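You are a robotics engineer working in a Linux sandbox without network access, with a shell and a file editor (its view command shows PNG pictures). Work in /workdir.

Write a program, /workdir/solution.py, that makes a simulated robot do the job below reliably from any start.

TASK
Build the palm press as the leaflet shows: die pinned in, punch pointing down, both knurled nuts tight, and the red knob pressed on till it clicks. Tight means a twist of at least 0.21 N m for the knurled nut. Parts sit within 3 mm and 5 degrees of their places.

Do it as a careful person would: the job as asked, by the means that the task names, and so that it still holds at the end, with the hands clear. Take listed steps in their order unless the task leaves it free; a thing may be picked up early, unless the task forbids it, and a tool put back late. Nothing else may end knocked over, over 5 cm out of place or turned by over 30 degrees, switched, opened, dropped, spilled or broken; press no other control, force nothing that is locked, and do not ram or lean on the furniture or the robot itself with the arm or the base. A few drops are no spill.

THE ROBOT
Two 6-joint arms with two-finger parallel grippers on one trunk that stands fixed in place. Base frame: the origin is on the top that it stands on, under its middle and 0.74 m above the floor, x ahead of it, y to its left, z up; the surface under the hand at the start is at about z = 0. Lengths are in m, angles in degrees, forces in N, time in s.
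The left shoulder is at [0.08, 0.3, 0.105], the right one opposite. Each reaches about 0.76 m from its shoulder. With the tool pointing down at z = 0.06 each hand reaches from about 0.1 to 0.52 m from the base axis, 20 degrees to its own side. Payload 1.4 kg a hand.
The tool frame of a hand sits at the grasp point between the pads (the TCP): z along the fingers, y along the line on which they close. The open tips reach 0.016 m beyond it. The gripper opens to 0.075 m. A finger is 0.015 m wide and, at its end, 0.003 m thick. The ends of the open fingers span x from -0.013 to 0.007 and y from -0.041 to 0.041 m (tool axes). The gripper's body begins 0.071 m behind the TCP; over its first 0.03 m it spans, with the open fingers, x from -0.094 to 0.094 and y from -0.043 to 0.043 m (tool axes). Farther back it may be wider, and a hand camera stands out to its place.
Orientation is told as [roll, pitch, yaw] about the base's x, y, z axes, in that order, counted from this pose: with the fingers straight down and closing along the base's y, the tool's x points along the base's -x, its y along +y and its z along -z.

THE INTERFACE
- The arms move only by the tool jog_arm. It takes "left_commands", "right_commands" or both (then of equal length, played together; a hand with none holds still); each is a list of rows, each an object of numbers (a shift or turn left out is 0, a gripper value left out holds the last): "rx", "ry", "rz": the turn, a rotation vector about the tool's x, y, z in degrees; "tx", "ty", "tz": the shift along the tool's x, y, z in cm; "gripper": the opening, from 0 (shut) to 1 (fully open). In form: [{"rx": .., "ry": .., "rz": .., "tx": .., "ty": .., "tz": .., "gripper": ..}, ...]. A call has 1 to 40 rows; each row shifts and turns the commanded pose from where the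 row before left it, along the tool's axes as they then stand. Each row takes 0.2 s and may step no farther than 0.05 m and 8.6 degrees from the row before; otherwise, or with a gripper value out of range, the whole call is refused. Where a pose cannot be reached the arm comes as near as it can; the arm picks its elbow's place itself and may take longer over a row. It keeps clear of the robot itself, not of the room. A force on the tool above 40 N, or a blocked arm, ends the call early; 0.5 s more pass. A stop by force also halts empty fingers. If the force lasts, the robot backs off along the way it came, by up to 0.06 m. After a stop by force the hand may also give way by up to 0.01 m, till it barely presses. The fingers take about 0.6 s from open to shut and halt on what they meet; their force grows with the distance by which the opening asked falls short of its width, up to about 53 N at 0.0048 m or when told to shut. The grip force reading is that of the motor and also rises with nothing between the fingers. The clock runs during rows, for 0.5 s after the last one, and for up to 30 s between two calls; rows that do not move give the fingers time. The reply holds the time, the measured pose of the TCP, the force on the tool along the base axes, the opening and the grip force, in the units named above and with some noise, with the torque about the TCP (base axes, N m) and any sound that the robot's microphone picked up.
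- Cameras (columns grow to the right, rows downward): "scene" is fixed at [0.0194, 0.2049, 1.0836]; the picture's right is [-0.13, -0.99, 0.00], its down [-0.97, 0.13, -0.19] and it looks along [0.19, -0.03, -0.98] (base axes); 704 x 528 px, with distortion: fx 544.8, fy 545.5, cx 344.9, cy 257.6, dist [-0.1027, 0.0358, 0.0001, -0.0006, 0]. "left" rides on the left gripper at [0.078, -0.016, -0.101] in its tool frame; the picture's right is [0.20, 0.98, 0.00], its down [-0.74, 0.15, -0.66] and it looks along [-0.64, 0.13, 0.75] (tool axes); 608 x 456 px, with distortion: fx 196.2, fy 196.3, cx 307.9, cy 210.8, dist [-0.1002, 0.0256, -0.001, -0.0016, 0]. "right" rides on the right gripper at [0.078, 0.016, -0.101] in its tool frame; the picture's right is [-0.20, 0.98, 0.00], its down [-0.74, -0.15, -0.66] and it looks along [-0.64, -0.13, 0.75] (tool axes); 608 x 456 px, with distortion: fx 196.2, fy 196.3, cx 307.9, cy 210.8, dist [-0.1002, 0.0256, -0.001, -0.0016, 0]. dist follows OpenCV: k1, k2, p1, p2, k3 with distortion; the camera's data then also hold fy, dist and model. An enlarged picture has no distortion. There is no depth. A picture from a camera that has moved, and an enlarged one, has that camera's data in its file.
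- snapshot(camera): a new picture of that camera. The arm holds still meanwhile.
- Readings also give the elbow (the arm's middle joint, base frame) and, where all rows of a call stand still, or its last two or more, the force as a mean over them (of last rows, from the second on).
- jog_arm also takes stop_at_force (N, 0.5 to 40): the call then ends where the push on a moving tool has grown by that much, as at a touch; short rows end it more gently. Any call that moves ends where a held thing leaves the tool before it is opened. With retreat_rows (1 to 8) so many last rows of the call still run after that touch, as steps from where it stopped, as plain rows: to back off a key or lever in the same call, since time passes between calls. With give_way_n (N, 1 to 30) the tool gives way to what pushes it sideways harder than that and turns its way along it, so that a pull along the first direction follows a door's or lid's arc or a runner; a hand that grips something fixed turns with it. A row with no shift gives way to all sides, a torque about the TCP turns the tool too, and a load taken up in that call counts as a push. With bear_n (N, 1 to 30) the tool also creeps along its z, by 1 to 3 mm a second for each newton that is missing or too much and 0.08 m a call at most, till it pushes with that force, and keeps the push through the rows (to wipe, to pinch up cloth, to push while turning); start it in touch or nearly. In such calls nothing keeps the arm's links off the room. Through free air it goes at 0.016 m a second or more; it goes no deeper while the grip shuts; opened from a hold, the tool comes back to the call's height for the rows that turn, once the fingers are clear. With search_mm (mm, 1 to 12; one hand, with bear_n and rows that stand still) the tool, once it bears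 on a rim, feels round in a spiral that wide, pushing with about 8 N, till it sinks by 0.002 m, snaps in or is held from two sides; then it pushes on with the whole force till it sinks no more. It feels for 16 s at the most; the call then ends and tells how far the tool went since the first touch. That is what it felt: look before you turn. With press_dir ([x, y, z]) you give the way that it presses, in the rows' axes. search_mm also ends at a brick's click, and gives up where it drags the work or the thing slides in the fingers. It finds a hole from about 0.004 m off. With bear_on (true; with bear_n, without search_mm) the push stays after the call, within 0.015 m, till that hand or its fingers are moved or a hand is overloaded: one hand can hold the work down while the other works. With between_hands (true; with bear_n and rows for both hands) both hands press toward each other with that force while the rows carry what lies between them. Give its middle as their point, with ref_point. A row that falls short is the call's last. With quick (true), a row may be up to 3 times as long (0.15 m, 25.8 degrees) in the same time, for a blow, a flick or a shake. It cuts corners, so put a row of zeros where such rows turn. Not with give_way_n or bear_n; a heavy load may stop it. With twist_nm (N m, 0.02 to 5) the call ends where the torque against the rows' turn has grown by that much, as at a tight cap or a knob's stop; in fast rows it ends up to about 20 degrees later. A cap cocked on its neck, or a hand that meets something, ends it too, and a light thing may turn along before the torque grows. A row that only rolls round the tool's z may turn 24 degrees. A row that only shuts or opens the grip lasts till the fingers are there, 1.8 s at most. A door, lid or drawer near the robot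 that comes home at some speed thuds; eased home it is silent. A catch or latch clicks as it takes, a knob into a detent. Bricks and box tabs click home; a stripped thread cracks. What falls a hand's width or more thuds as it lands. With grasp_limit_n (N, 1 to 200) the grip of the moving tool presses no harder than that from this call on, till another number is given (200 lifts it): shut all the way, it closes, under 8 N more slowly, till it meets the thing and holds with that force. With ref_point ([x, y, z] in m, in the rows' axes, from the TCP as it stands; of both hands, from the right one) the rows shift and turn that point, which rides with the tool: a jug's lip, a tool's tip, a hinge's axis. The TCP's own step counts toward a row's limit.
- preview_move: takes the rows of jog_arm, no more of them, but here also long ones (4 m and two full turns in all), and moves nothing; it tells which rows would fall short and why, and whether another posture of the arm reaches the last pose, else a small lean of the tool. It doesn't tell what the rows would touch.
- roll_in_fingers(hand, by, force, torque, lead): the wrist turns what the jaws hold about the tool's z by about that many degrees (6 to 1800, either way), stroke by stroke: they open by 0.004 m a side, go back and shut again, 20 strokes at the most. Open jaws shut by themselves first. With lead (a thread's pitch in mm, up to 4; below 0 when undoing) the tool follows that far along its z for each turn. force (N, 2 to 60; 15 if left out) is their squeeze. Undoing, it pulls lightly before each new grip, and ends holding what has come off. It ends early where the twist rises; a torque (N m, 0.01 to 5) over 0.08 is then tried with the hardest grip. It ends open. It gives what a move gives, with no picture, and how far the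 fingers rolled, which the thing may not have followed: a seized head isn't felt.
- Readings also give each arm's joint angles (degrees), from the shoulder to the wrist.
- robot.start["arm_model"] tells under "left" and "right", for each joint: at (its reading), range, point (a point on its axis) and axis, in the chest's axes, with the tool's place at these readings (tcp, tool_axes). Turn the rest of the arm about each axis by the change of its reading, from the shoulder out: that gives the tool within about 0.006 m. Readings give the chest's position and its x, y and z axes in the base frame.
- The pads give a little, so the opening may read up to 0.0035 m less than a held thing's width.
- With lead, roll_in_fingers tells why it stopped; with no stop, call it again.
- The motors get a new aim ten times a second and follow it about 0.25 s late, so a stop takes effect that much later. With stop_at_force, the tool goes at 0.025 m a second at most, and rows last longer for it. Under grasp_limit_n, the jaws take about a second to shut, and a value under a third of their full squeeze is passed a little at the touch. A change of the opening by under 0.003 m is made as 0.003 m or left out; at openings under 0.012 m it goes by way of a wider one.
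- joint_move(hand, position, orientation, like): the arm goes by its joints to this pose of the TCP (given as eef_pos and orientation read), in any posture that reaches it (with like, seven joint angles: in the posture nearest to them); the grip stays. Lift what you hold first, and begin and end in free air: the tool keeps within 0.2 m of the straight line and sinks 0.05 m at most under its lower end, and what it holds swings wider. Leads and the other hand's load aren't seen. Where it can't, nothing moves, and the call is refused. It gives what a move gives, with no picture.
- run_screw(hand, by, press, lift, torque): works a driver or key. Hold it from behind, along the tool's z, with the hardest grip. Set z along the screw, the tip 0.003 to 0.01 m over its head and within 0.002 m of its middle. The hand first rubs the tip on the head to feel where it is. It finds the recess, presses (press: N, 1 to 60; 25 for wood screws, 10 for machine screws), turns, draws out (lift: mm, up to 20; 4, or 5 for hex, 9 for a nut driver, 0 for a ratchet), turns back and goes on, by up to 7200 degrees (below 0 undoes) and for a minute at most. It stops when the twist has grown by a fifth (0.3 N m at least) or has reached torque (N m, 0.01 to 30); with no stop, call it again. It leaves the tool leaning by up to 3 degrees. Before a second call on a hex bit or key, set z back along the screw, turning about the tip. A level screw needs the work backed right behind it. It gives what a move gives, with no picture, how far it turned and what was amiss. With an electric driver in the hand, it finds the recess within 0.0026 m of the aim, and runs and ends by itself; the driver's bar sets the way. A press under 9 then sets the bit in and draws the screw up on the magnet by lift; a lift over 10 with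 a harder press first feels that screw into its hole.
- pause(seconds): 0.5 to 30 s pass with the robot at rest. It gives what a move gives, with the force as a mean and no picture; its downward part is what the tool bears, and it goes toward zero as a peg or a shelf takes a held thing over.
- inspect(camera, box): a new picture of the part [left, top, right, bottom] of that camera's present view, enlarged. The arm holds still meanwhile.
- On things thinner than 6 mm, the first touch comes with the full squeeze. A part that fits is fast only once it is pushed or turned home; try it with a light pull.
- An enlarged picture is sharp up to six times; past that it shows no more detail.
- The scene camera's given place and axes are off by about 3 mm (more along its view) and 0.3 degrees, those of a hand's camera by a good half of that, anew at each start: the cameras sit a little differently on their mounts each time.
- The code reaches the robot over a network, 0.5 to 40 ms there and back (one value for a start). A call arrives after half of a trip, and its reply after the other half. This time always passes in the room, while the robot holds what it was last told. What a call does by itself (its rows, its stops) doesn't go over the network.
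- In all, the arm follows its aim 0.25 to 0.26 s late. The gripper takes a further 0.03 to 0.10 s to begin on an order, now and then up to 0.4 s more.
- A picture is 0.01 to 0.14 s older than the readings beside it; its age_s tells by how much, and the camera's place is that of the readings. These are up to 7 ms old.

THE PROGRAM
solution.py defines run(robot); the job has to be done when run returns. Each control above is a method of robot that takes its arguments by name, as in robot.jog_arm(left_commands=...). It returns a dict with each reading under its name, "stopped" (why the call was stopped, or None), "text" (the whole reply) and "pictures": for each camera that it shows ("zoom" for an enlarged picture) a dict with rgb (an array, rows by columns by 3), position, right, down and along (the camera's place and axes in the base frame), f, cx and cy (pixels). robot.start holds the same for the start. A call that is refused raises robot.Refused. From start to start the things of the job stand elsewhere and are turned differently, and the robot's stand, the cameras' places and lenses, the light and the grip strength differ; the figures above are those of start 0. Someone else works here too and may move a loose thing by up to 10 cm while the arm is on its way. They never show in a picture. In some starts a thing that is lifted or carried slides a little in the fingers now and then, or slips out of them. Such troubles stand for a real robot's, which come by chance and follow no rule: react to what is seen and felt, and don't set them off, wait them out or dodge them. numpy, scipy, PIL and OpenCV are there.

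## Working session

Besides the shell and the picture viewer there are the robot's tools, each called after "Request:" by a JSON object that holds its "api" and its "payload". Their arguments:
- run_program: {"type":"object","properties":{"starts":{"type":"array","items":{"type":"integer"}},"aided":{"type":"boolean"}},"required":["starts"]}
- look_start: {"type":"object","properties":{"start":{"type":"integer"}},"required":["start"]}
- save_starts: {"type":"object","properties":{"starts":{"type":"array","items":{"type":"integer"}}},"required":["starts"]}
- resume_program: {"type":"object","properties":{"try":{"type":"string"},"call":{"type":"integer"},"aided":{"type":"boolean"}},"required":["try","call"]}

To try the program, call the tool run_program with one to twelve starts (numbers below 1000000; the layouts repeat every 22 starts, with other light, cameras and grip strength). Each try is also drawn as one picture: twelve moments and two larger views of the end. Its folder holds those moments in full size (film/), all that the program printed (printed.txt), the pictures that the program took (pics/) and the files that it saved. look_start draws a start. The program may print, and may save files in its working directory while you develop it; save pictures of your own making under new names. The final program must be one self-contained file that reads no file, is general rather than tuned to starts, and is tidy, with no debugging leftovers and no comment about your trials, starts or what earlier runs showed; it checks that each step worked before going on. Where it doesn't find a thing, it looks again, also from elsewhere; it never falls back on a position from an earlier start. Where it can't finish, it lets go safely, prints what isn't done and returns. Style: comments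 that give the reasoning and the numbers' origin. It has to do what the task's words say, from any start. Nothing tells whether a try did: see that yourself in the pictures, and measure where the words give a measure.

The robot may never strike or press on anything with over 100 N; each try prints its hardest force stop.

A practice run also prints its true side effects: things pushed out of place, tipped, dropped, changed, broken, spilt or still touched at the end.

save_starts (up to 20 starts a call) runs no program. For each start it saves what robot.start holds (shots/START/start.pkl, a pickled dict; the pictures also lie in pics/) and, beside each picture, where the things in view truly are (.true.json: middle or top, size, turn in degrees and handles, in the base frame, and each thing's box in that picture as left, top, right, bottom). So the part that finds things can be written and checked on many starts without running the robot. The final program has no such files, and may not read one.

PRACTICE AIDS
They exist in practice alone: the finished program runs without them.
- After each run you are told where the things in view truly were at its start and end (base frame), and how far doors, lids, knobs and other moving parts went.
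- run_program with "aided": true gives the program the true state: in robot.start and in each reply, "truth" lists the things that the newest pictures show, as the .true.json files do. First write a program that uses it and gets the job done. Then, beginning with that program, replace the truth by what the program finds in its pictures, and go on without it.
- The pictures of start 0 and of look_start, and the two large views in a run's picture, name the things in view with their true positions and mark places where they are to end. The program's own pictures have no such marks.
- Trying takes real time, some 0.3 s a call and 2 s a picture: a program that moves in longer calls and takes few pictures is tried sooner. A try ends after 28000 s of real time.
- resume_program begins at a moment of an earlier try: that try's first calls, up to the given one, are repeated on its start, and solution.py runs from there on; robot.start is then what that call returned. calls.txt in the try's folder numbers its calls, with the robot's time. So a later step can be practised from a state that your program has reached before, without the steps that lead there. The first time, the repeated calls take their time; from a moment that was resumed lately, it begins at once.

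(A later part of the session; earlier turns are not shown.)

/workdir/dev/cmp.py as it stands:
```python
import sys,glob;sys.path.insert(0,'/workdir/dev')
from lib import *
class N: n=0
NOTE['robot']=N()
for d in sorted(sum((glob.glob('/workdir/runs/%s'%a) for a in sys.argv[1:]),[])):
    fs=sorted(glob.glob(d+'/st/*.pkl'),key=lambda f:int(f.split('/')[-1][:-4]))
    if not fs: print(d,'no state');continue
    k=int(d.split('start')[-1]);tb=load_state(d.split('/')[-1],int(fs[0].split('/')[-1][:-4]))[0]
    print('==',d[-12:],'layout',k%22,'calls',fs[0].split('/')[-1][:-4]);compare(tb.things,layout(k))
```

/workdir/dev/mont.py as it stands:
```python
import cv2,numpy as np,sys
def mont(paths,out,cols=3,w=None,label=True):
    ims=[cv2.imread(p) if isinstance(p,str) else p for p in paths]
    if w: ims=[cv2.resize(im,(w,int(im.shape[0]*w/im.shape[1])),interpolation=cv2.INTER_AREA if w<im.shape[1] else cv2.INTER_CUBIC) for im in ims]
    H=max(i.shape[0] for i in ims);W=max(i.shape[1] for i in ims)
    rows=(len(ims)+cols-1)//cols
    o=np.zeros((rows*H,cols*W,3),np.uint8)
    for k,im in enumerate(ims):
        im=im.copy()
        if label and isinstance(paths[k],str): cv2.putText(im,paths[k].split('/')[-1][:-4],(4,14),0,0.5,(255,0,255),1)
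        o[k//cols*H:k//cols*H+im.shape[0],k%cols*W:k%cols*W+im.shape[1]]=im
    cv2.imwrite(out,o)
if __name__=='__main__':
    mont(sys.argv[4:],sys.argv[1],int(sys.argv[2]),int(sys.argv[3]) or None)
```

Request:
{"api": "run_program", "payload": {"starts": [54,57,58,61,45,47], "aided": true}}

```text
start 54: the program ran to its end; ended at 233 s after 167 calls; force stops 0; side effects: none; picture: runs/028_start54/film.png
truly, at the start (base frame, m): brass die middle [0.112, 0.058, 0.01], turned 57.0 degrees; red die pin middle [0.263, -0.461, 0.018], turned 6.0 degrees; ram plate middle [0.421, 0.081, 0.023], turned 107.0 degrees; green crosshead middle [0.414, -0.378, 0.006], turned 0.0 degrees; push rod middle [0.228, -0.309, 0.049], turned -107.0 degrees; brass collar middle [0.219, 0.117, 0.01], turned -21.0 degrees; yellow press spring middle [0.424, 0.304, 0.02], turned -130.0 degrees; white spacer middle [0.386, -0.193, 0.014], turned -112.0 degrees; brass collar middle [0.109, 0.194, 0.01], turned -18.0 degrees; yellow press spring middle [0.463, -0.07, 0.02], turned -140.0 degrees; white spacer middle [0.315, -0.283, 0.014], turned -126.0 degrees; red palm knob middle [0.208, -0.524, 0.015], turned 107.0 degrees; knurled nut middle [0.459, -0.157, 0.009], turned 46.0 degrees; knurled nut middle [0.399, -0.065, 0.009], turned -140.0 degrees; wooden rest middle [0.405, 0.14, 0.012], turned -90.0 degrees; pin block middle [0.236, -0.284, 0.011], turned -107.0 degrees
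truly, at the end (base frame, m): brass die middle [0.112, 0.058, 0.01], turned 57.0 degrees; red die pin middle [0.263, -0.461, 0.018], turned 6.0 degrees; ram plate middle [0.421, 0.081, 0.023], turned 107.0 degrees; green crosshead middle [0.414, -0.378, 0.006], turned 0.0 degrees; push rod middle [0.228, -0.309, 0.049], turned -107.0 degrees; brass collar middle [0.219, 0.117, 0.01], turned -21.0 degrees; yellow press spring middle [0.424, 0.304, 0.02], turned -130.0 degrees; white spacer middle [0.386, -0.193, 0.014], turned -112.0 degrees; brass collar middle [0.109, 0.194, 0.01], turned -18.0 degrees; yellow press spring middle [0.463, -0.07, 0.02], turned -140.0 degrees; white spacer middle [0.315, -0.283, 0.014], turned -126.0 degrees; red palm knob middle [0.208, -0.524, 0.015], turned 107.0 degrees; knurled nut middle [0.459, -0.157, 0.009], turned 46.0 degrees; knurled nut middle [0.399, -0.065, 0.009], turned -140.0 degrees; pin block middle [0.236, -0.284, 0.011], turned -107.0 degrees; wooden rest middle [0.405, 0.14, 0.012], turned -90.0 degrees
cpu 76 real 232

start 57: the program ran to its end; ended at 232 s after 184 calls; force stops 0; side effects: none; picture: runs/028_start57/film.png
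truly, at the start (base frame, m): brass die middle [0.097, -0.103, 0.01], turned 159.0 degrees; red die pin middle [0.304, -0.298, 0.018], turned 106.0 degrees; ram plate middle [0.409, 0.12, 0.016], turned 72.0 degrees; green crosshead middle [0.365, -0.154, 0.006], turned 120.0 degrees; push rod middle [0.224, -0.251, 0.049], turned -102.0 degrees; brass collar middle [0.319, 0.265, 0.01], turned 178.0 degrees; yellow press spring middle [0.181, 0.113, 0.02], turned -69.0 degrees; white spacer middle [0.29, -0.357, 0.014], turned 141.0 degrees; yellow press spring middle [0.401, -0.02, 0.02], turned 41.0 degrees; white spacer middle [0.009, -0.448, 0.014], turned -135.0 degrees; red palm knob middle [-0.015, -0.187, 0.015], turned 156.0 degrees; knurled nut middle [0.406, -0.369, 0.009], turned 143.0 degrees; knurled nut middle [0.235, -0.439, 0.009], turned -49.0 degrees; pin block middle [0.229, -0.225, 0.011], turned -102.0 degrees; blue cord spool middle [0.585, 0.39, 0.045], turned -90.0 degrees; wooden rest middle [0.336, 0.107, 0.012], turned -104.0 degrees
truly, at the end (base frame, m): brass die middle [0.097, -0.103, 0.01], turned 159.0 degrees; red die pin middle [0.304, -0.298, 0.018], turned 106.0 degrees; ram plate middle [0.409, 0.12, 0.016], turned 72.0 degrees; green crosshead middle [0.365, -0.154, 0.006], turned 120.0 degrees; push rod middle [0.224, -0.251, 0.049], turned -102.0 degrees; brass collar middle [0.319, 0.265, 0.01], turned 178.0 degrees; yellow press spring middle [0.181, 0.113, 0.02], turned -69.0 degrees; white spacer middle [0.29, -0.357, 0.014], turned 141.0 degrees; brass collar middle [0.13, 0.249, 0.01], turned 175.0 degrees; yellow press spring middle [0.401, -0.02, 0.02], turned 41.0 degrees; white spacer middle [0.009,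 -0.448, 0.014], turned -135.0 degrees; red palm knob middle [-0.015, -0.187, 0.015], turned 156.0 degrees; knurled nut middle [0.406, -0.369, 0.009], turned 143.0 degrees; knurled nut middle [0.235, -0.439, 0.009], turned -49.0 degrees; pin block middle [0.229, -0.225, 0.011], turned -102.0 degrees; blue cord spool middle [0.585, 0.39, 0.045], turned -90.0 degrees
cpu 84 real 240

start 58: the program ran to its end; ended at 123 s after 104 calls; force stops 0; side effects: none; picture: runs/028_start58/film.png
truly, at the start (base frame, m): brass die middle [0.238, 0.329, 0.01], turned 28.0 degrees; red die pin middle [0.119, -0.235, 0.018], turned 17.0 degrees; ram plate middle [0.354, 0.303, 0.016], turned 94.0 degrees; green crosshead middle [0.439, -0.091, 0.006], turned 89.0 degrees; push rod middle [0.241, -0.207, 0.049], turned -55.0 degrees; brass collar middle [0.171, 0.162, 0.01], turned -60.0 degrees; yellow press spring middle [0.312, 0.227, 0.02], turned -79.0 degrees; white spacer middle [0.294, -0.366, 0.014], turned 83.0 degrees; brass collar middle [0.414, 0.118, 0.01], turned -147.0 degrees; yellow press spring middle [0.277, 0.173, 0.02], turned 178.0 degrees; white spacer middle [0.362, -0.323, 0.014], turned -92.0 degrees; red palm knob middle [0.324, -0.134, 0.015], turned 136.0 degrees; knurled nut middle [0.129, 0.045, 0.009], turned -172.0 degrees; knurled nut middle [0.482, -0.272, 0.009], turned 29.0 degrees; wooden rest middle [0.405, 0.24, 0.012], turned -90.0 degrees; pin block middle [0.225, -0.184, 0.011], turned -55.0 degrees
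truly, at the end (base frame, m): brass die middle [0.238, 0.329, 0.01], turned 28.0 degrees; red die pin middle [0.119, -0.235, 0.018], turned 17.0 degrees; ram plate middle [0.354, 0.303, 0.016], turned 94.0 degrees; green crosshead middle [0.439, -0.091, 0.006], turned 89.0 degrees; push rod middle [0.241, -0.207, 0.049], turned -55.0 degrees; brass collar middle [0.171, 0.162, 0.01], turned -60.0 degrees; yellow press spring middle [0.312, 0.227, 0.02], turned -79.0 degrees; white spacer middle [0.294, -0.366, 0.014], turned 83.0 degrees; brass collar middle [0.414, 0.118, 0.01], turned -147.0 degrees; yellow press spring middle [0.277, 0.173, 0.02], turned 178.0 degrees; white spacer middle [0.362, -0.323, 0.014], turned -92.0 degrees; red palm knob middle [0.324, -0.134, 0.015], turned 136.0 degrees; knurled nut middle [0.129, 0.045, 0.009], turned -172.0 degrees; knurled nut middle [0.482, -0.272, 0.009], turned 29.0 degrees; wooden rest middle [0.405, 0.24, 0.012], turned -90.0 degrees; pin block middle [0.225, -0.184, 0.011], turned -55.0 degrees
cpu 39 real 130

start 61: the program ran to its end; ended at 223 s after 163 calls; force stops 0; side effects: none; picture: runs/028_start61/film.png
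truly, at the start (base frame, m): brass die middle [0.109, -0.013, 0.01], turned 170.0 degrees; red die pin middle [0.235, -0.244, 0.018], turned 180.0 degrees; ram plate middle [0.353, 0.181, 0.022], turned -89.0 degrees; green crosshead middle [0.364, -0.048, 0.006], turned 120.0 degrees; push rod middle [0.235, -0.181, 0.049], turned -106.0 degrees; brass collar middle [0.087, 0.153, 0.01], turned 42.0 degrees; yellow press spring middle [0.28, 0.2, 0.02], turned -27.0 degrees; white spacer middle [0.277, -0.259, 0.014], turned 130.0 degrees; yellow press spring middle [0.133, 0.22, 0.02], turned -156.0 degrees; white spacer middle [0.256, -0.449, 0.014], turned 116.0 degrees; red palm knob middle [0.041, -0.081, 0.015], turned -173.0 degrees; knurled nut middle [0.244, -0.331, 0.009], turned 12.0 degrees; wooden rest middle [0.355, 0.24, 0.012], turned -90.0 degrees; leaflet middle [0.551, 0.166, 0.133], turned -86.0 degrees; pin block middle [0.242, -0.155, 0.011], turned -106.0 degrees; yellow webbing roll middle [0.575, -0.42, 0.013], turned -90.0 degrees
truly, at the end (base frame, m): brass die middle [0.109, -0.013, 0.01], turned 170.0 degrees; red die pin middle [0.235, -0.244, 0.018], turned 180.0 degrees; ram plate middle [0.353, 0.181, 0.022], turned -89.0 degrees; green crosshead middle [0.364, -0.048, 0.006], turned 120.0 degrees; push rod middle [0.235, -0.181, 0.049], turned -106.0 degrees; brass collar middle [0.087, 0.153, 0.01], turned 42.0 degrees; yellow press spring middle [0.28, 0.2, 0.02], turned -27.0 degrees; white spacer middle [0.277, -0.259, 0.014], turned 130.0 degrees; brass collar middle [0.059, 0.059, 0.01], turned -68.0 degrees; yellow press spring middle [0.133, 0.22, 0.02], turned -156.0 degrees; white spacer middle [0.256, -0.449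, 0.014], turned 116.0 degrees; red palm knob middle [0.041, -0.081, 0.015], turned -173.0 degrees; knurled nut middle [0.244, -0.331, 0.009], turned 12.0 degrees; knurled nut middle [0.178, -0.356, 0.009], turned 145.0 degrees; wooden rest middle [0.355, 0.24, 0.012], turned -90.0 degrees; pin block middle [0.242, -0.155, 0.011], turned -106.0 degrees
cpu 71 real 223

start 45: the program ran to its end; ended at 127 s after 90 calls; force stops 0; side effects: none; picture: runs/028_start45/film.png
truly, at the start (base frame, m): brass die middle [0.254, 0.39, 0.01], turned 166.0 degrees; red die pin middle [0.322, 0.125, 0.018], turned 93.0 degrees; ram plate middle [0.423, -0.001, 0.019], turned 70.0 degrees; green crosshead middle [0.431, -0.305, 0.006], turned -79.0 degrees; push rod middle [0.187, -0.215, 0.049], turned -122.0 degrees; brass collar middle [0.231, 0.152, 0.01], turned -81.0 degrees; yellow press spring middle [0.453, 0.305, 0.02], turned 35.0 degrees; white spacer middle [0.431, -0.113, 0.014], turned 137.0 degrees; brass collar middle [0.105, 0.191, 0.01], turned 94.0 degrees; yellow press spring middle [0.27, 0.114, 0.02], turned -10.0 degrees; white spacer middle [0.372, -0.109, 0.014], turned -5.0 degrees; red palm knob middle [0.244, -0.332, 0.015], turned 70.0 degrees; knurled nut middle [0.383, -0.196, 0.009], turned -177.0 degrees; knurled nut middle [0.303, -0.441, 0.009], turned 168.0 degrees; wooden rest middle [0.405, 0.19, 0.012], turned -90.0 degrees; pin block middle [0.201, -0.192, 0.011], turned -122.0 degrees
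truly, at the end (base frame, m): brass die middle [0.254, 0.39, 0.01], turned 166.0 degrees; red die pin middle [0.322, 0.125, 0.018], turned 93.0 degrees; ram plate middle [0.423, -0.001, 0.019], turned 70.0 degrees; green crosshead middle [0.431, -0.305, 0.006], turned -79.0 degrees; push rod middle [0.187, -0.215, 0.049], turned -122.0 degrees; brass collar middle [0.231, 0.152, 0.01], turned -81.0 degrees; yellow press spring middle [0.453, 0.305, 0.02], turned 35.0 degrees; white spacer middle [0.431, -0.113, 0.014], turned 137.0 degrees; brass collar middle [0.105, 0.191, 0.01], turned 94.0 degrees; yellow press spring middle [0.27, 0.114, 0.02], turned -10.0 degrees; white spacer middle [0.372, -0.109, 0.014], turned -5.0 degrees; red palm knob middle [0.244, -0.332, 0.015], turned 70.0 degrees; knurled nut middle [0.383, -0.196, 0.009], turned -177.0 degrees; knurled nut middle [0.303, -0.441, 0.009], turned 168.0 degrees; pin block middle [0.201, -0.192, 0.011], turned -122.0 degrees; wooden rest middle [0.405, 0.19, 0.012], turned -90.0 degrees
cpu 26 real 108

start 47: the program ran to its end; ended at 179 s after 136 calls; force stops 0; side effects: none; picture: runs/028_start47/film.png
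truly, at the start (base frame, m): brass die middle [0.109, 0.039, 0.01], turned -157.0 degrees; red die pin middle [0.227, -0.224, 0.018], turned 158.0 degrees; ram plate middle [0.547, 0.281, 0.019], turned 122.0 degrees; green crosshead middle [0.45, -0.231, 0.006], turned -81.0 degrees; push rod middle [0.287, -0.219, 0.049], turned -120.0 degrees; brass collar middle [0.252, 0.115, 0.01], turned -76.0 degrees; yellow press spring middle [0.237, 0.369, 0.02], turned -137.0 degrees; white spacer middle [0.159, -0.098, 0.014], turned 144.0 degrees; brass collar middle [0.176, 0.008, 0.01], turned -8.0 degrees; yellow press spring middle [0.322, 0.163, 0.02], turned 74.0 degrees; white spacer middle [0.337, -0.423, 0.014], turned 161.0 degrees; red palm knob middle [0.193, -0.297, 0.015], turned 175.0 degrees; knurled nut middle [0.476, 0.023, 0.009], turned -154.0 degrees; knurled nut middle [0.472, -0.033, 0.009], turned -35.0 degrees; wooden rest middle [0.405, 0.19, 0.012], turned -90.0 degrees; pin block middle [0.301, -0.196, 0.011], turned -120.0 degrees
truly, at the end (base frame, m): brass die middle [0.109, 0.039, 0.01], turned -157.0 degrees; red die pin middle [0.227, -0.224, 0.018], turned 158.0 degrees; ram plate middle [0.547, 0.281, 0.019], turned 122.0 degrees; green crosshead middle [0.45, -0.231, 0.006], turned -81.0 degrees; push rod middle [0.287, -0.219, 0.049], turned -120.0 degrees; brass collar middle [0.252, 0.115, 0.01], turned -76.0 degrees; yellow press spring middle [0.237, 0.369, 0.02], turned -137.0 degrees; white spacer middle [0.159, -0.098, 0.014], turned 144.0 degrees; brass collar middle [0.176, 0.008, 0.01], turned -8.0 degrees; yellow press spring middle [0.322, 0.163, 0.02], turned 74.0 degrees; white spacer middle [0.337, -0.423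, 0.014], turned 161.0 degrees; red palm knob middle [0.193, -0.297, 0.015], turned 175.0 degrees; knurled nut middle [0.476, 0.023, 0.009], turned -154.0 degrees; knurled nut middle [0.472, -0.033, 0.009], turned -35.0 degrees; pin block middle [0.301, -0.196, 0.011], turned -120.0 degrees; wooden rest middle [0.405, 0.19, 0.012], turned -90.0 degrees
cpu 49 real 175
```

```bash
cd /workdir/dev; python3 cmp.py '028*'; grep -h lookout ../runs/028*/log.txt | cut -c1-200
```

```text
== /028_start45 layout 1 calls 90
die 6/1.75, die pi 4/1.76, ram pl 4/1.55, crossh 3/1.91, push r 4/1.47, collar 4/1.66, spring 6/1.36, spacer 4/1.57, collar 5/1.55, spring 4/1.66, spacer 4/1.58, knob 3/1.89, knurle 4/1.54, knurle 2/1.43, wooden 8/1.55, pin bl 4/1.86
EXTRA press base [ 0.29 -0.02  0.08] 2.00; EXTRA leaflet [0.58 0.05 0.13] 1.53; EXTRA roll [ 0.63 -0.47  0.01] 1.92
== /028_start47 layout 3 calls 136
die 7/1.85, die pi 7/1.66, ram pl 8/1.51, crossh 7/1.90, push r 12/1.41, collar 8/1.70, spring 8/1.65, spacer 7/1.63, collar 7/1.57, spring 7/1.53, spacer 6/1.61, knob 7/1.95, knurle 8/1.56, knurle 9/1.46, wooden 9/1.42, pin bl 8/1.91
EXTRA press base [ 0.28 -0.02  0.08] 2.00; EXTRA leaflet [ 0.58 -0.04  0.13] 1.78; EXTRA roll [ 0.62 -0.47  0.01] 1.78
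== /028_start54 layout 10 calls 167
die 10/1.76, die pi 8/1.62, ram pl 6/1.51, crossh 8/1.79, push r 10/1.38, collar 9/1.52, spring 11/1.68, spacer 9/1.62, collar 10/1.57, spring 12/1.69, spacer 8/1.67, knob 8/1.88, knurle 9/1.35, knurle 7/1.50, wooden 8/1.40, pin bl 8/1.64
EXTRA press base [ 0.28 -0.07  0.08] 2.00; EXTRA leaflet [ 0.58 -0.07  0.13] 1.69; EXTRA push rod [0.62 0.45 0.  ] 1.10; EXTRA push rod [0.67 0.37 0.  ] 1.13; EXTRA roll [ 0.62 -0.52  0.01] 1.92; EXTRA pin block [0.66 0.6  0.01] 1.11
== /028_start57 layout 13 calls 184
die 16/1.77, die pi 17/1.76, ram pl 14/1.51, crossh 16/1.41, push r 18/1.37, collar 15/1.71, spring 15/1.68, spacer 17/1.68, spring 16/1.49, knob 16/1.95, knurle 17/1.45, knurle 17/1.51, pin bl 16/1.96, spool 11/1.66, wooden 16/1.56
MISS white spacer [ 0.01 -0.45  0.01]; EXTRA press base [ 0.22 -0.07  0.08] 2.00; EXTRA leaflet [ 0.52 -0.1   0.13] 1.64; EXTRA collar [0.12 0.25 0.01] 1.61; EXTRA roll [ 0.56 -0.52  0.01] 1.92; EXTRA push rod [ 0.18 -0.44  0.  ] 1.17; EXTRA push rod [ 0.25 -0.46  0.  ] 1.15; EXTRA push rod [ 0.38 -0.01  0.04] 1.04; EXTRA collar [ 0.41 -0.05  0.01] 1.12; EXTRA collar [ 0.1  -0.09  0.01] 1.13; EXTRA pin block [0.61 0.6  0.01] 1.21
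== /028_start58 layout 14 calls 104
die 5/1.79, die pi 6/1.72, ram pl 9/1.35, crossh 6/1.76, push r 6/1.38, collar 2/1.58, spring 5/1.69, spacer 9/1.50, collar 7/1.78, spring 4/1.55, spacer 9/1.53, knob 5/1.94, knurle 2/1.56, knurle 8/1.36, wooden 5/1.44, pin bl 6/1.86
EXTRA press base [0.28 0.02 0.08] 2.00
== /028_start61 layout 17 calls 163
die 12/1.63, die pi 14/1.60, ram pl 14/1.65, crossh 15/1.76, push r 14/1.35, collar 16/1.51, spring 15/1.48, spacer 14/1.67, collar 16/1.56, spring 19/1.62, spacer 11/1.65, knob 12/1.96, knurle 12/1.44, wooden 14/1.34, leafle 14/1.70, pin bl 15/1.82
EXTRA press base [0.25 0.03 0.08] 2.00; EXTRA roll [ 0.59 -0.43  0.01] 1.76; EXTRA knurled nut [ 0.19 -0.36  0.01] 1.53; EXTRA push rod [0.27 0.07 0.04] 1.07
61 lookout  side=left q=[  56.    7.   68.   84.   90. -102.] gain=161 of=477 lack=['die', 'spring', 'knob', 'wooden rest']
75 lookout  side=left q=[-14. -23. 104.  84.  90.  51.] gain=114 of=321 lack=['knob', 'wooden rest']
82 lookout  side=right q=[-42. -25. 103.  84.  90.  51.] gain=99 of=255 lack=['wooden rest']
89 lookout  side=left q=[-29.   8.  72.  84.  90. -49.] gain=66 of=156 lack=[]
64 lookout  side=right q=[66.  8. 70. 84. 90. 99.] gain=168 of=480 lack=['die pin', 'spacer', 'crosshead', 'knurled nut', 'push rod', 'pin block']
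75 lookout  side=right q=[-16.   8.  70.  84.  90. 105.] gain=124 of=344 lack=['spacer', 'knurled nut']
88 lookout  side=left q=[-49. -21. 105.  84.  90.  48.] gain=81 of=236 lack=['spacer', 'knurled nut']
100 lookout  side=left q=[-5. 12. 72. 84. 90. -1.] gain=64 of=195 lack=['spacer', 'knurled nut']
106 lookout  side=right q=[-79. -25. 107.  84.  90.   1.] gain=58 of=131 lack=['knurled nut']
111 lookout  side=left q=[-56. -26. 106.  84.  90. 106.] gain=35 of=89 lack=['knurled nut']
117 lookout  side=right q=[-29. -26. 105.  84.  90. 106.] gain=22 of=62 lack=['knurled nut']
125 lookout  side=right q=[ 17. -23. 107.  84.  90.  95.] gain=14 of=48 lack=['knurled nut']
135 lookout  side=right q=[ -21.  -24.  103.   84.   90. -106.] gain=18 of=50 lack=[]
63 lookout  side=right q=[66.  8. 70. 84. 90. 99.] gain=169 of=481 lack=['die pin', 'ram plate', 'spacer', 'crosshead', 'knurled nut', 'push rod', 'pin block', 'wooden rest']
72 lookout  side=right q=[-28. -26. 103.  84.  90.  44.] gain=127 of=391 lack=['ram plate', 'knurled nut', 'push rod', 'wooden rest']
86 lookout  side=left q=[ -21.  -22.  107.   84.   90. -104.] gain=103 of=260 lack=['knurled nut', 'push rod', 'wooden rest']
98 lookout  side=left q=[ 73.   8.  71.  84.  90. 111.] gain=60 of=189 lack=['knurled nut']
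103 lookout  side=left q=[-48.  11.  68.  84.  90.  53.] gain=46 of=128 lack=['knurled nut']
115 lookout  side=left q=[ 33.  10.  72.  84.  90. -94.] gain=28 of=98 lack=['knurled nut']
128 lookout  side=left q=[ -11.    9.   70.   84.   90. -100.] gain=34 of=94 lack=['knurled nut']
135 lookout  side=left q=[-23.  10.  69.  84.  90. 104.] gain=41 of=100 lack=['knurled nut']
138 lookout  side=right q=[-57. -25. 106.  84.  90.  51.] gain=25 of=75 lack=['knurled nut']
145 lookout  side=left q=[-22.  11.  68.  84.  90.  46.] gain=24 of=50 lack=['knurled nut']
156 lookout  side=left q=[ -25.  -24.  107.   84.   90. -100.] gain=24 of=42 lack=['knurled nut']
166 lookout  side=right q=[  50.   10.   70.   84.   90. -107.] gain=18 of=42 lack=['knurled nut']
64 lookout  side=right q=[66.  8. 70. 84. 90. 99.] gain=165 of=489 lack=['die pin', 'spring', 'ram plate', 'spacer', 'knurled nut', 'push rod', 'pin block']
84 lookout  side=right q=[-14. -26. 106.  84.  90. 103.] gain=131 of=371 lack=['spring', 'ram plate', 'spacer', 'knurled nut', 'push rod']
91 lookout  side=left q=[-22.  11.  68.  84.  90.  46.] gain=90 of=288 lack=['spring', 'ram plate', 'spacer', 'knurled nut', 'push rod']
102 lookout  side=right q=[-28. -26. 103.  84.  90.  44.] gain=77 of=206 lack=['spring', 'ram plate', 'spacer', 'push rod']
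113 lookout  side=left q=[  56.    7.   68.   84.   90. -102.] gain=58 of=153 lack=['spring', 'ram plate', 'spacer', 'push rod']
118 lookout  side=left q=[ -92.  -27.  109.   84.   90. -101.] gain=33 of=111 lack=['spring', 'ram plate', 'spacer', 'push rod']
128 lookout  side=left q=[-12. -23. 104.  84.  90.   3.] gain=24 of=86 lack=['spring', 'ram plate', 'spacer', 'push rod']
139 lookout  side=right q=[-63.  11.  69.  84.  90.  99.] gain=18 of=70 lack=['spring', 'ram plate', 'spacer', 'push rod']
148 lookout  side=right q=[-77. -28. 108.  84.  90. 102.] gain=26 of=76 lack=['spring', 'ram plate', 'spacer', 'push rod']
162 lookout  side=right q=[ 18. -26. 105.  84.  90.  51.] gain=24 of=66 lack=['spring', 'ram plate', 'spacer']
174 lookout  side=left q=[ -11.    9.   70.   84.   90. -100.] gain=16 of=50 lack=['spring', 'ram plate', 'spacer']
183 lookout  side=right q=[ 54.   9.  70.  84.  90. -51.] gain=41 of=90 lack=['spacer']
68 lookout  side=right q=[66.  8. 70. 84. 90. 99.] gain=166 of=491 lack=['die', 'collar', 'ram plate', 'spacer', 'push rod', 'pin block']
91 lookout  side=right q=[49. 11. 70. 84. 90. 46.] gain=124 of=411 lack=['ram plate']
103 lookout  side=left q=[ -0. -26. 107.  84.  90.  59.] gain=111 of=342 lack=[]
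64 lookout  side=left q=[  56.    7.   68.   84.   90. -102.] gain=154 of=482 lack=['die', 'spring', 'ram plate', 'spacer', 'knurled nut', 'push rod', 'knob', 'wooden rest']
74 lookout  side=right q=[-42. -25. 103.  84.  90.  51.] gain=118 of=362 lack=['die', 'spring', 'ram plate', 'push rod', 'knob', 'wooden rest']
84 lookout  side=left q=[-14. -23. 104.  84.  90.  51.] gain=106 of=260 lack=['die', 'spring', 'ram plate', 'push rod', 'knob', 'wooden rest']
100 lookout  side=left q=[ 58.   7.  71.  84.  90. 104.] gain=79 of=194 lack=['spring', 'push rod', 'wooden rest']
111 lookout  side=left q=[-23.  10.  69.  84.  90. 104.] gain=44 of=139 lack=['push rod', 'wooden rest']
115 lookout  side=left q=[-34. -24. 107.  84.  90.  51.] gain=30 of=119 lack=['push rod', 'wooden rest']
125 lookout  side=right q=[ 2.  8. 70. 84. 90.  4.] gain=30 of=97 lack=['push rod', 'wooden rest']
128 lookout  side=right q=[-56.  11.  68.  84.  90.  54.] gain=19 of=83 lack=['push rod', 'wooden rest']
142 lookout  side=left q=[ -33.   12.   69.   84.   90. -100.] gain=13 of=72 lack=['push rod', 'wooden rest']
149 lookout  side=left q=[-19. -26. 105.  84.  90. 102.] gain=49 of=115 lack=['push rod', 'wooden rest']
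158 lookout  side=right q=[ 47. -24. 105.  84.  90. -50.] gain=13 of=74 lack=['push rod', 'wooden rest']
162 lookout  side=right q=[-34.  11.  69.  84.  90.  95.] gain=10 of=61 lack=['push rod', 'wooden rest']
```

```bash
cd /workdir; awk '/^def resume/{f=1} f' runs/025_start0/solution.py | tail -n +8; grep -E "held|after|lying|felt|short|start" runs/025_start0/printed.txt | cut -c1-190 | head -50; grep -E "after|=====" runs/020_start0/printed.txt | cut -c1-150 | head -30
```

```text
    tb,i=resume(robot,'020_start0',493)
    def fetch(seat):
        plan,thing,relay=choose(tb,seat);arm=plan.arm;goal=plan.goal
        for o in tb.arms:
            if o is not arm and o.q[0]>-20*DEG: tb.travel(o,np.r_[-25*DEG,LIFTED,0])
        pick(tb,arm,thing,plan.grip);return arm,thing,goal
    def onto(arm,seat,goal,low):
        tool_at=lambda h:raised(goal,h)@inv(arm.grip)
        tb.travel(arm,arm.error.joints(tool_at(seat.hover))[0]);measure_held(tb,arm);sight_press(tb,arm,1.5)
        e=seat.entries[0]+2.5*MM
        arm.line(tool_at(e),4*MM);arm.settle(tool_at(e),.5*MM)
        print(lower(arm,seat,goal,low,3*MM));print('at',mm(between(goal,arm.pose@arm.grip)))
    def steps(arm,goal,ms):
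        T0=arm.pose;axis=pose(at=goal[:3,3])
        for more in ms:
            T=axis@spin(-more*DEG)@inv(axis)@T0
            arm.send(arm.joints(T)[[0,0,0]]+arm.bias);show(arm,T,'more %d'%more)
        arm.go_slack()
    for y in (58,-58):
        seat=Seat(tb,NUT,12,y,140,[8]);arm,thing,goal=fetch(seat);onto(arm,seat,goal,0)
        screw_on(tb,arm,goal)
        if y<0:
            arm.set_gap(21*MM);steps(arm,goal,(-2,-4,-6,-8,-10,-14));steps(arm,goal,(3,6,9,12,15,18,21,24,28,32,36));arm.set_gap(38*MM)
        arm.held=None;thing.T=goal;thing.built=True
        arm.line(raised(goal,seat.hover)@inv(arm.grip));save_state(tb,goal)
    seat=Seat(tb,ROD,12,0,97,[43,9]);arm,thing,goal=fetch(seat)
    seat_part(tb,arm,seat,goal,0);lower(arm,seat,goal,-6*MM,3*MM);let_go(tb,arm,goal,40*MM)
    p=arm.look(thing.corners,10);T,ag,_=fit(ROD.solids,goal,[with_press(tb,arm,p)],spread(.5,3,1,1));note('after',p,ROD,T,ag=ag,off=between(goal,T))
    save_state(tb,goal);thing.built=False;tb.things.remove(thing)
    seat=Seat(tb,KNOB,12,0,170,[12],hover=8);arm,thing,goal=fetch(seat);onto(arm,seat,goal,0);save_state(tb,goal)
    for f in range(4,40,3):
        h=(arm.pose@arm.grip)[2,3]-goal[2,3];bear_down(arm,raised(goal,h),f);show(arm,goal@inv(arm.grip),'force %d'%f)
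        if 'click' in arm.reply['text']: break
    measure_held(tb,arm)
    for f in range(f,-1,-4):
        h=(arm.pose@arm.grip)[2,3]-goal[2,3];bear_down(arm,raised(goal,h),f);show(arm,goal@inv(arm.grip),'force %d'%f)
    let_go(tb,arm,goal,20*MM)
496 lying#1 knurled nut merit=0.69 ag=0.60 moved=[-1.36  0.53 -0.15  0.05  0.13 -0.01]
498 lying#2 knurled nut merit=0.52 ag=0.59 moved=[ 1.59  0.11 -0.09 -0.12  0.1   0.02]
504 held#3 knurled nut ag=0.74 moved=[ 0.37  0.29  0.74 -0.15 -0.06  0.  ] grip=[0.64 0.06 9.33]
507 held#4 knurled nut ag=0.74 moved=[ 0.18 -0.01 -0.13 -0.04 -0.12 -0.  ] grip=[0.53 0.1  9.5 ]
590 stopped  total=2296.87 tight=True why=stopped in row 22 (left hand): the held thing left the tool; the commanded pose is now the measured one
595 lying#8 knurled nut merit=0.69 ag=0.62 moved=[ 1.03  0.75 -0.87  0.11  0.22  0.  ]
597 lying#9 knurled nut merit=0.56 ag=0.63 moved=[-0.1  -0.08  0.07 -0.11 -0.16  0.01]
602 held#10 knurled nut ag=0.74 moved=[ 0.13  0.34  0.33 -0.13 -0.13  0.  ] grip=[ 0.71  0.16 11.76]
605 held#11 knurled nut ag=0.74 moved=[ 0.06 -0.07 -0.03 -0.14 -0.   -0.  ] grip=[ 0.65  0.15 11.82]
702 stopped  total=2301.04 tight=True why=stopped in row 15 (left hand): the held thing left the tool; the commanded pose is now the measured one
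728 lying#14 push rod merit=0.51 ag=0.92 moved=[-2.18  0.67  0.85 -0.04  0.24  0.01]
730 lying#15 push rod merit=0.57 ag=0.87 moved=[-0.39  0.39  0.56 -0.04 -0.03  0.  ]
740 held#16 push rod ag=0.59 moved=[-1.03 -1.06 -0.15 -0.34 -0.14  0.  ] grip=[ 7.79 -0.13 25.28]
743 held#17 push rod ag=0.91 moved=[ 0.33 -0.25  0.05 -0.22 -0.31 -0.  ] grip=[ 7.64 -0.11 25.28]
747 held#19 push rod ag=0.88 moved=[-0.02 -0.05 -0.04 -0.    0.05  0.  ] grip=[ 7.61 -0.13 25.33]
749 start  off=[0.13 0.06 0.16 0.17 0.08 0.  ]
754 held#21 push rod ag=0.44 moved=[-0.1  -0.02  0.12 -0.12 -0.02  0.  ] grip=[ 7.69 -0.17 25.18]
764 start  off=[-0.86 -0.69  0.38  0.    0.19 -0.11]
773 after#23 push rod ag=0.76 off=[-0.29 -0.18  0.82  0.1  -0.71  0.  ]
775 lying#24 knob merit=0.97 ag=0.92 moved=[ 0.88  0.95  1.35 -0.43 -0.11  0.  ]
777 lying#25 knob merit=0.91 ag=0.89 moved=[-0.48 -0.12  0.26 -0.1  -0.01  0.  ]
783 held#26 knob ag=0.89 moved=[ 0.21  0.11  0.41 -0.05 -0.28  0.  ] grip=[ 2.19 -0.1  11.14]
786 held#27 knob ag=0.92 moved=[-0.04  0.05 -0.01  0.    0.   -0.  ] grip=[ 2.25 -0.09 11.12]
806 force 34  off=[-1.1  -2.62  0.37 -0.77 -0.24 -0.31] lead=[0.0, 0.1, -0.1, 0.6, 0.2, 0.1] f=[-0.1, -0.4, 9.7] tq=0.05 gap=40.5mm x=['stops so far: 1, the hardest at 40 N', 'stopped in row
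807 force 37  off=[-11.16   3.54 -11.01   1.57   2.96  -0.94] lead=[0.0, 0.1, -0.1, 0.6, 0.2, 0.1] f=[3.1, -5.0, 38.3] tq=0.01 gap=40.5mm x=['left hand out of reach, approached as far as the
808 held#29 knob ag=0.93 moved=[ 0.8  -0.84  0.05 -2.02 -1.81  0.05] grip=[ 1.82 -0.08 11.25]
===== seat crosshead right merit 0.27 tilt 30 pick heading 84 seat heading 90 release 0 plan 0.2s [0.43 0.06 0.01] [0.3  0.08]
493 after#9 crosshead
```

```bash
cd /workdir; python3 dev/mont.py view/a.png 5 380 $(ls runs/020_start0/n/*after* runs/025_start0/n/*after* 2>/dev/null); ls runs/020_start0/n/*after* runs/025_start0/n/*after* | wc -l
```

```text
2
```

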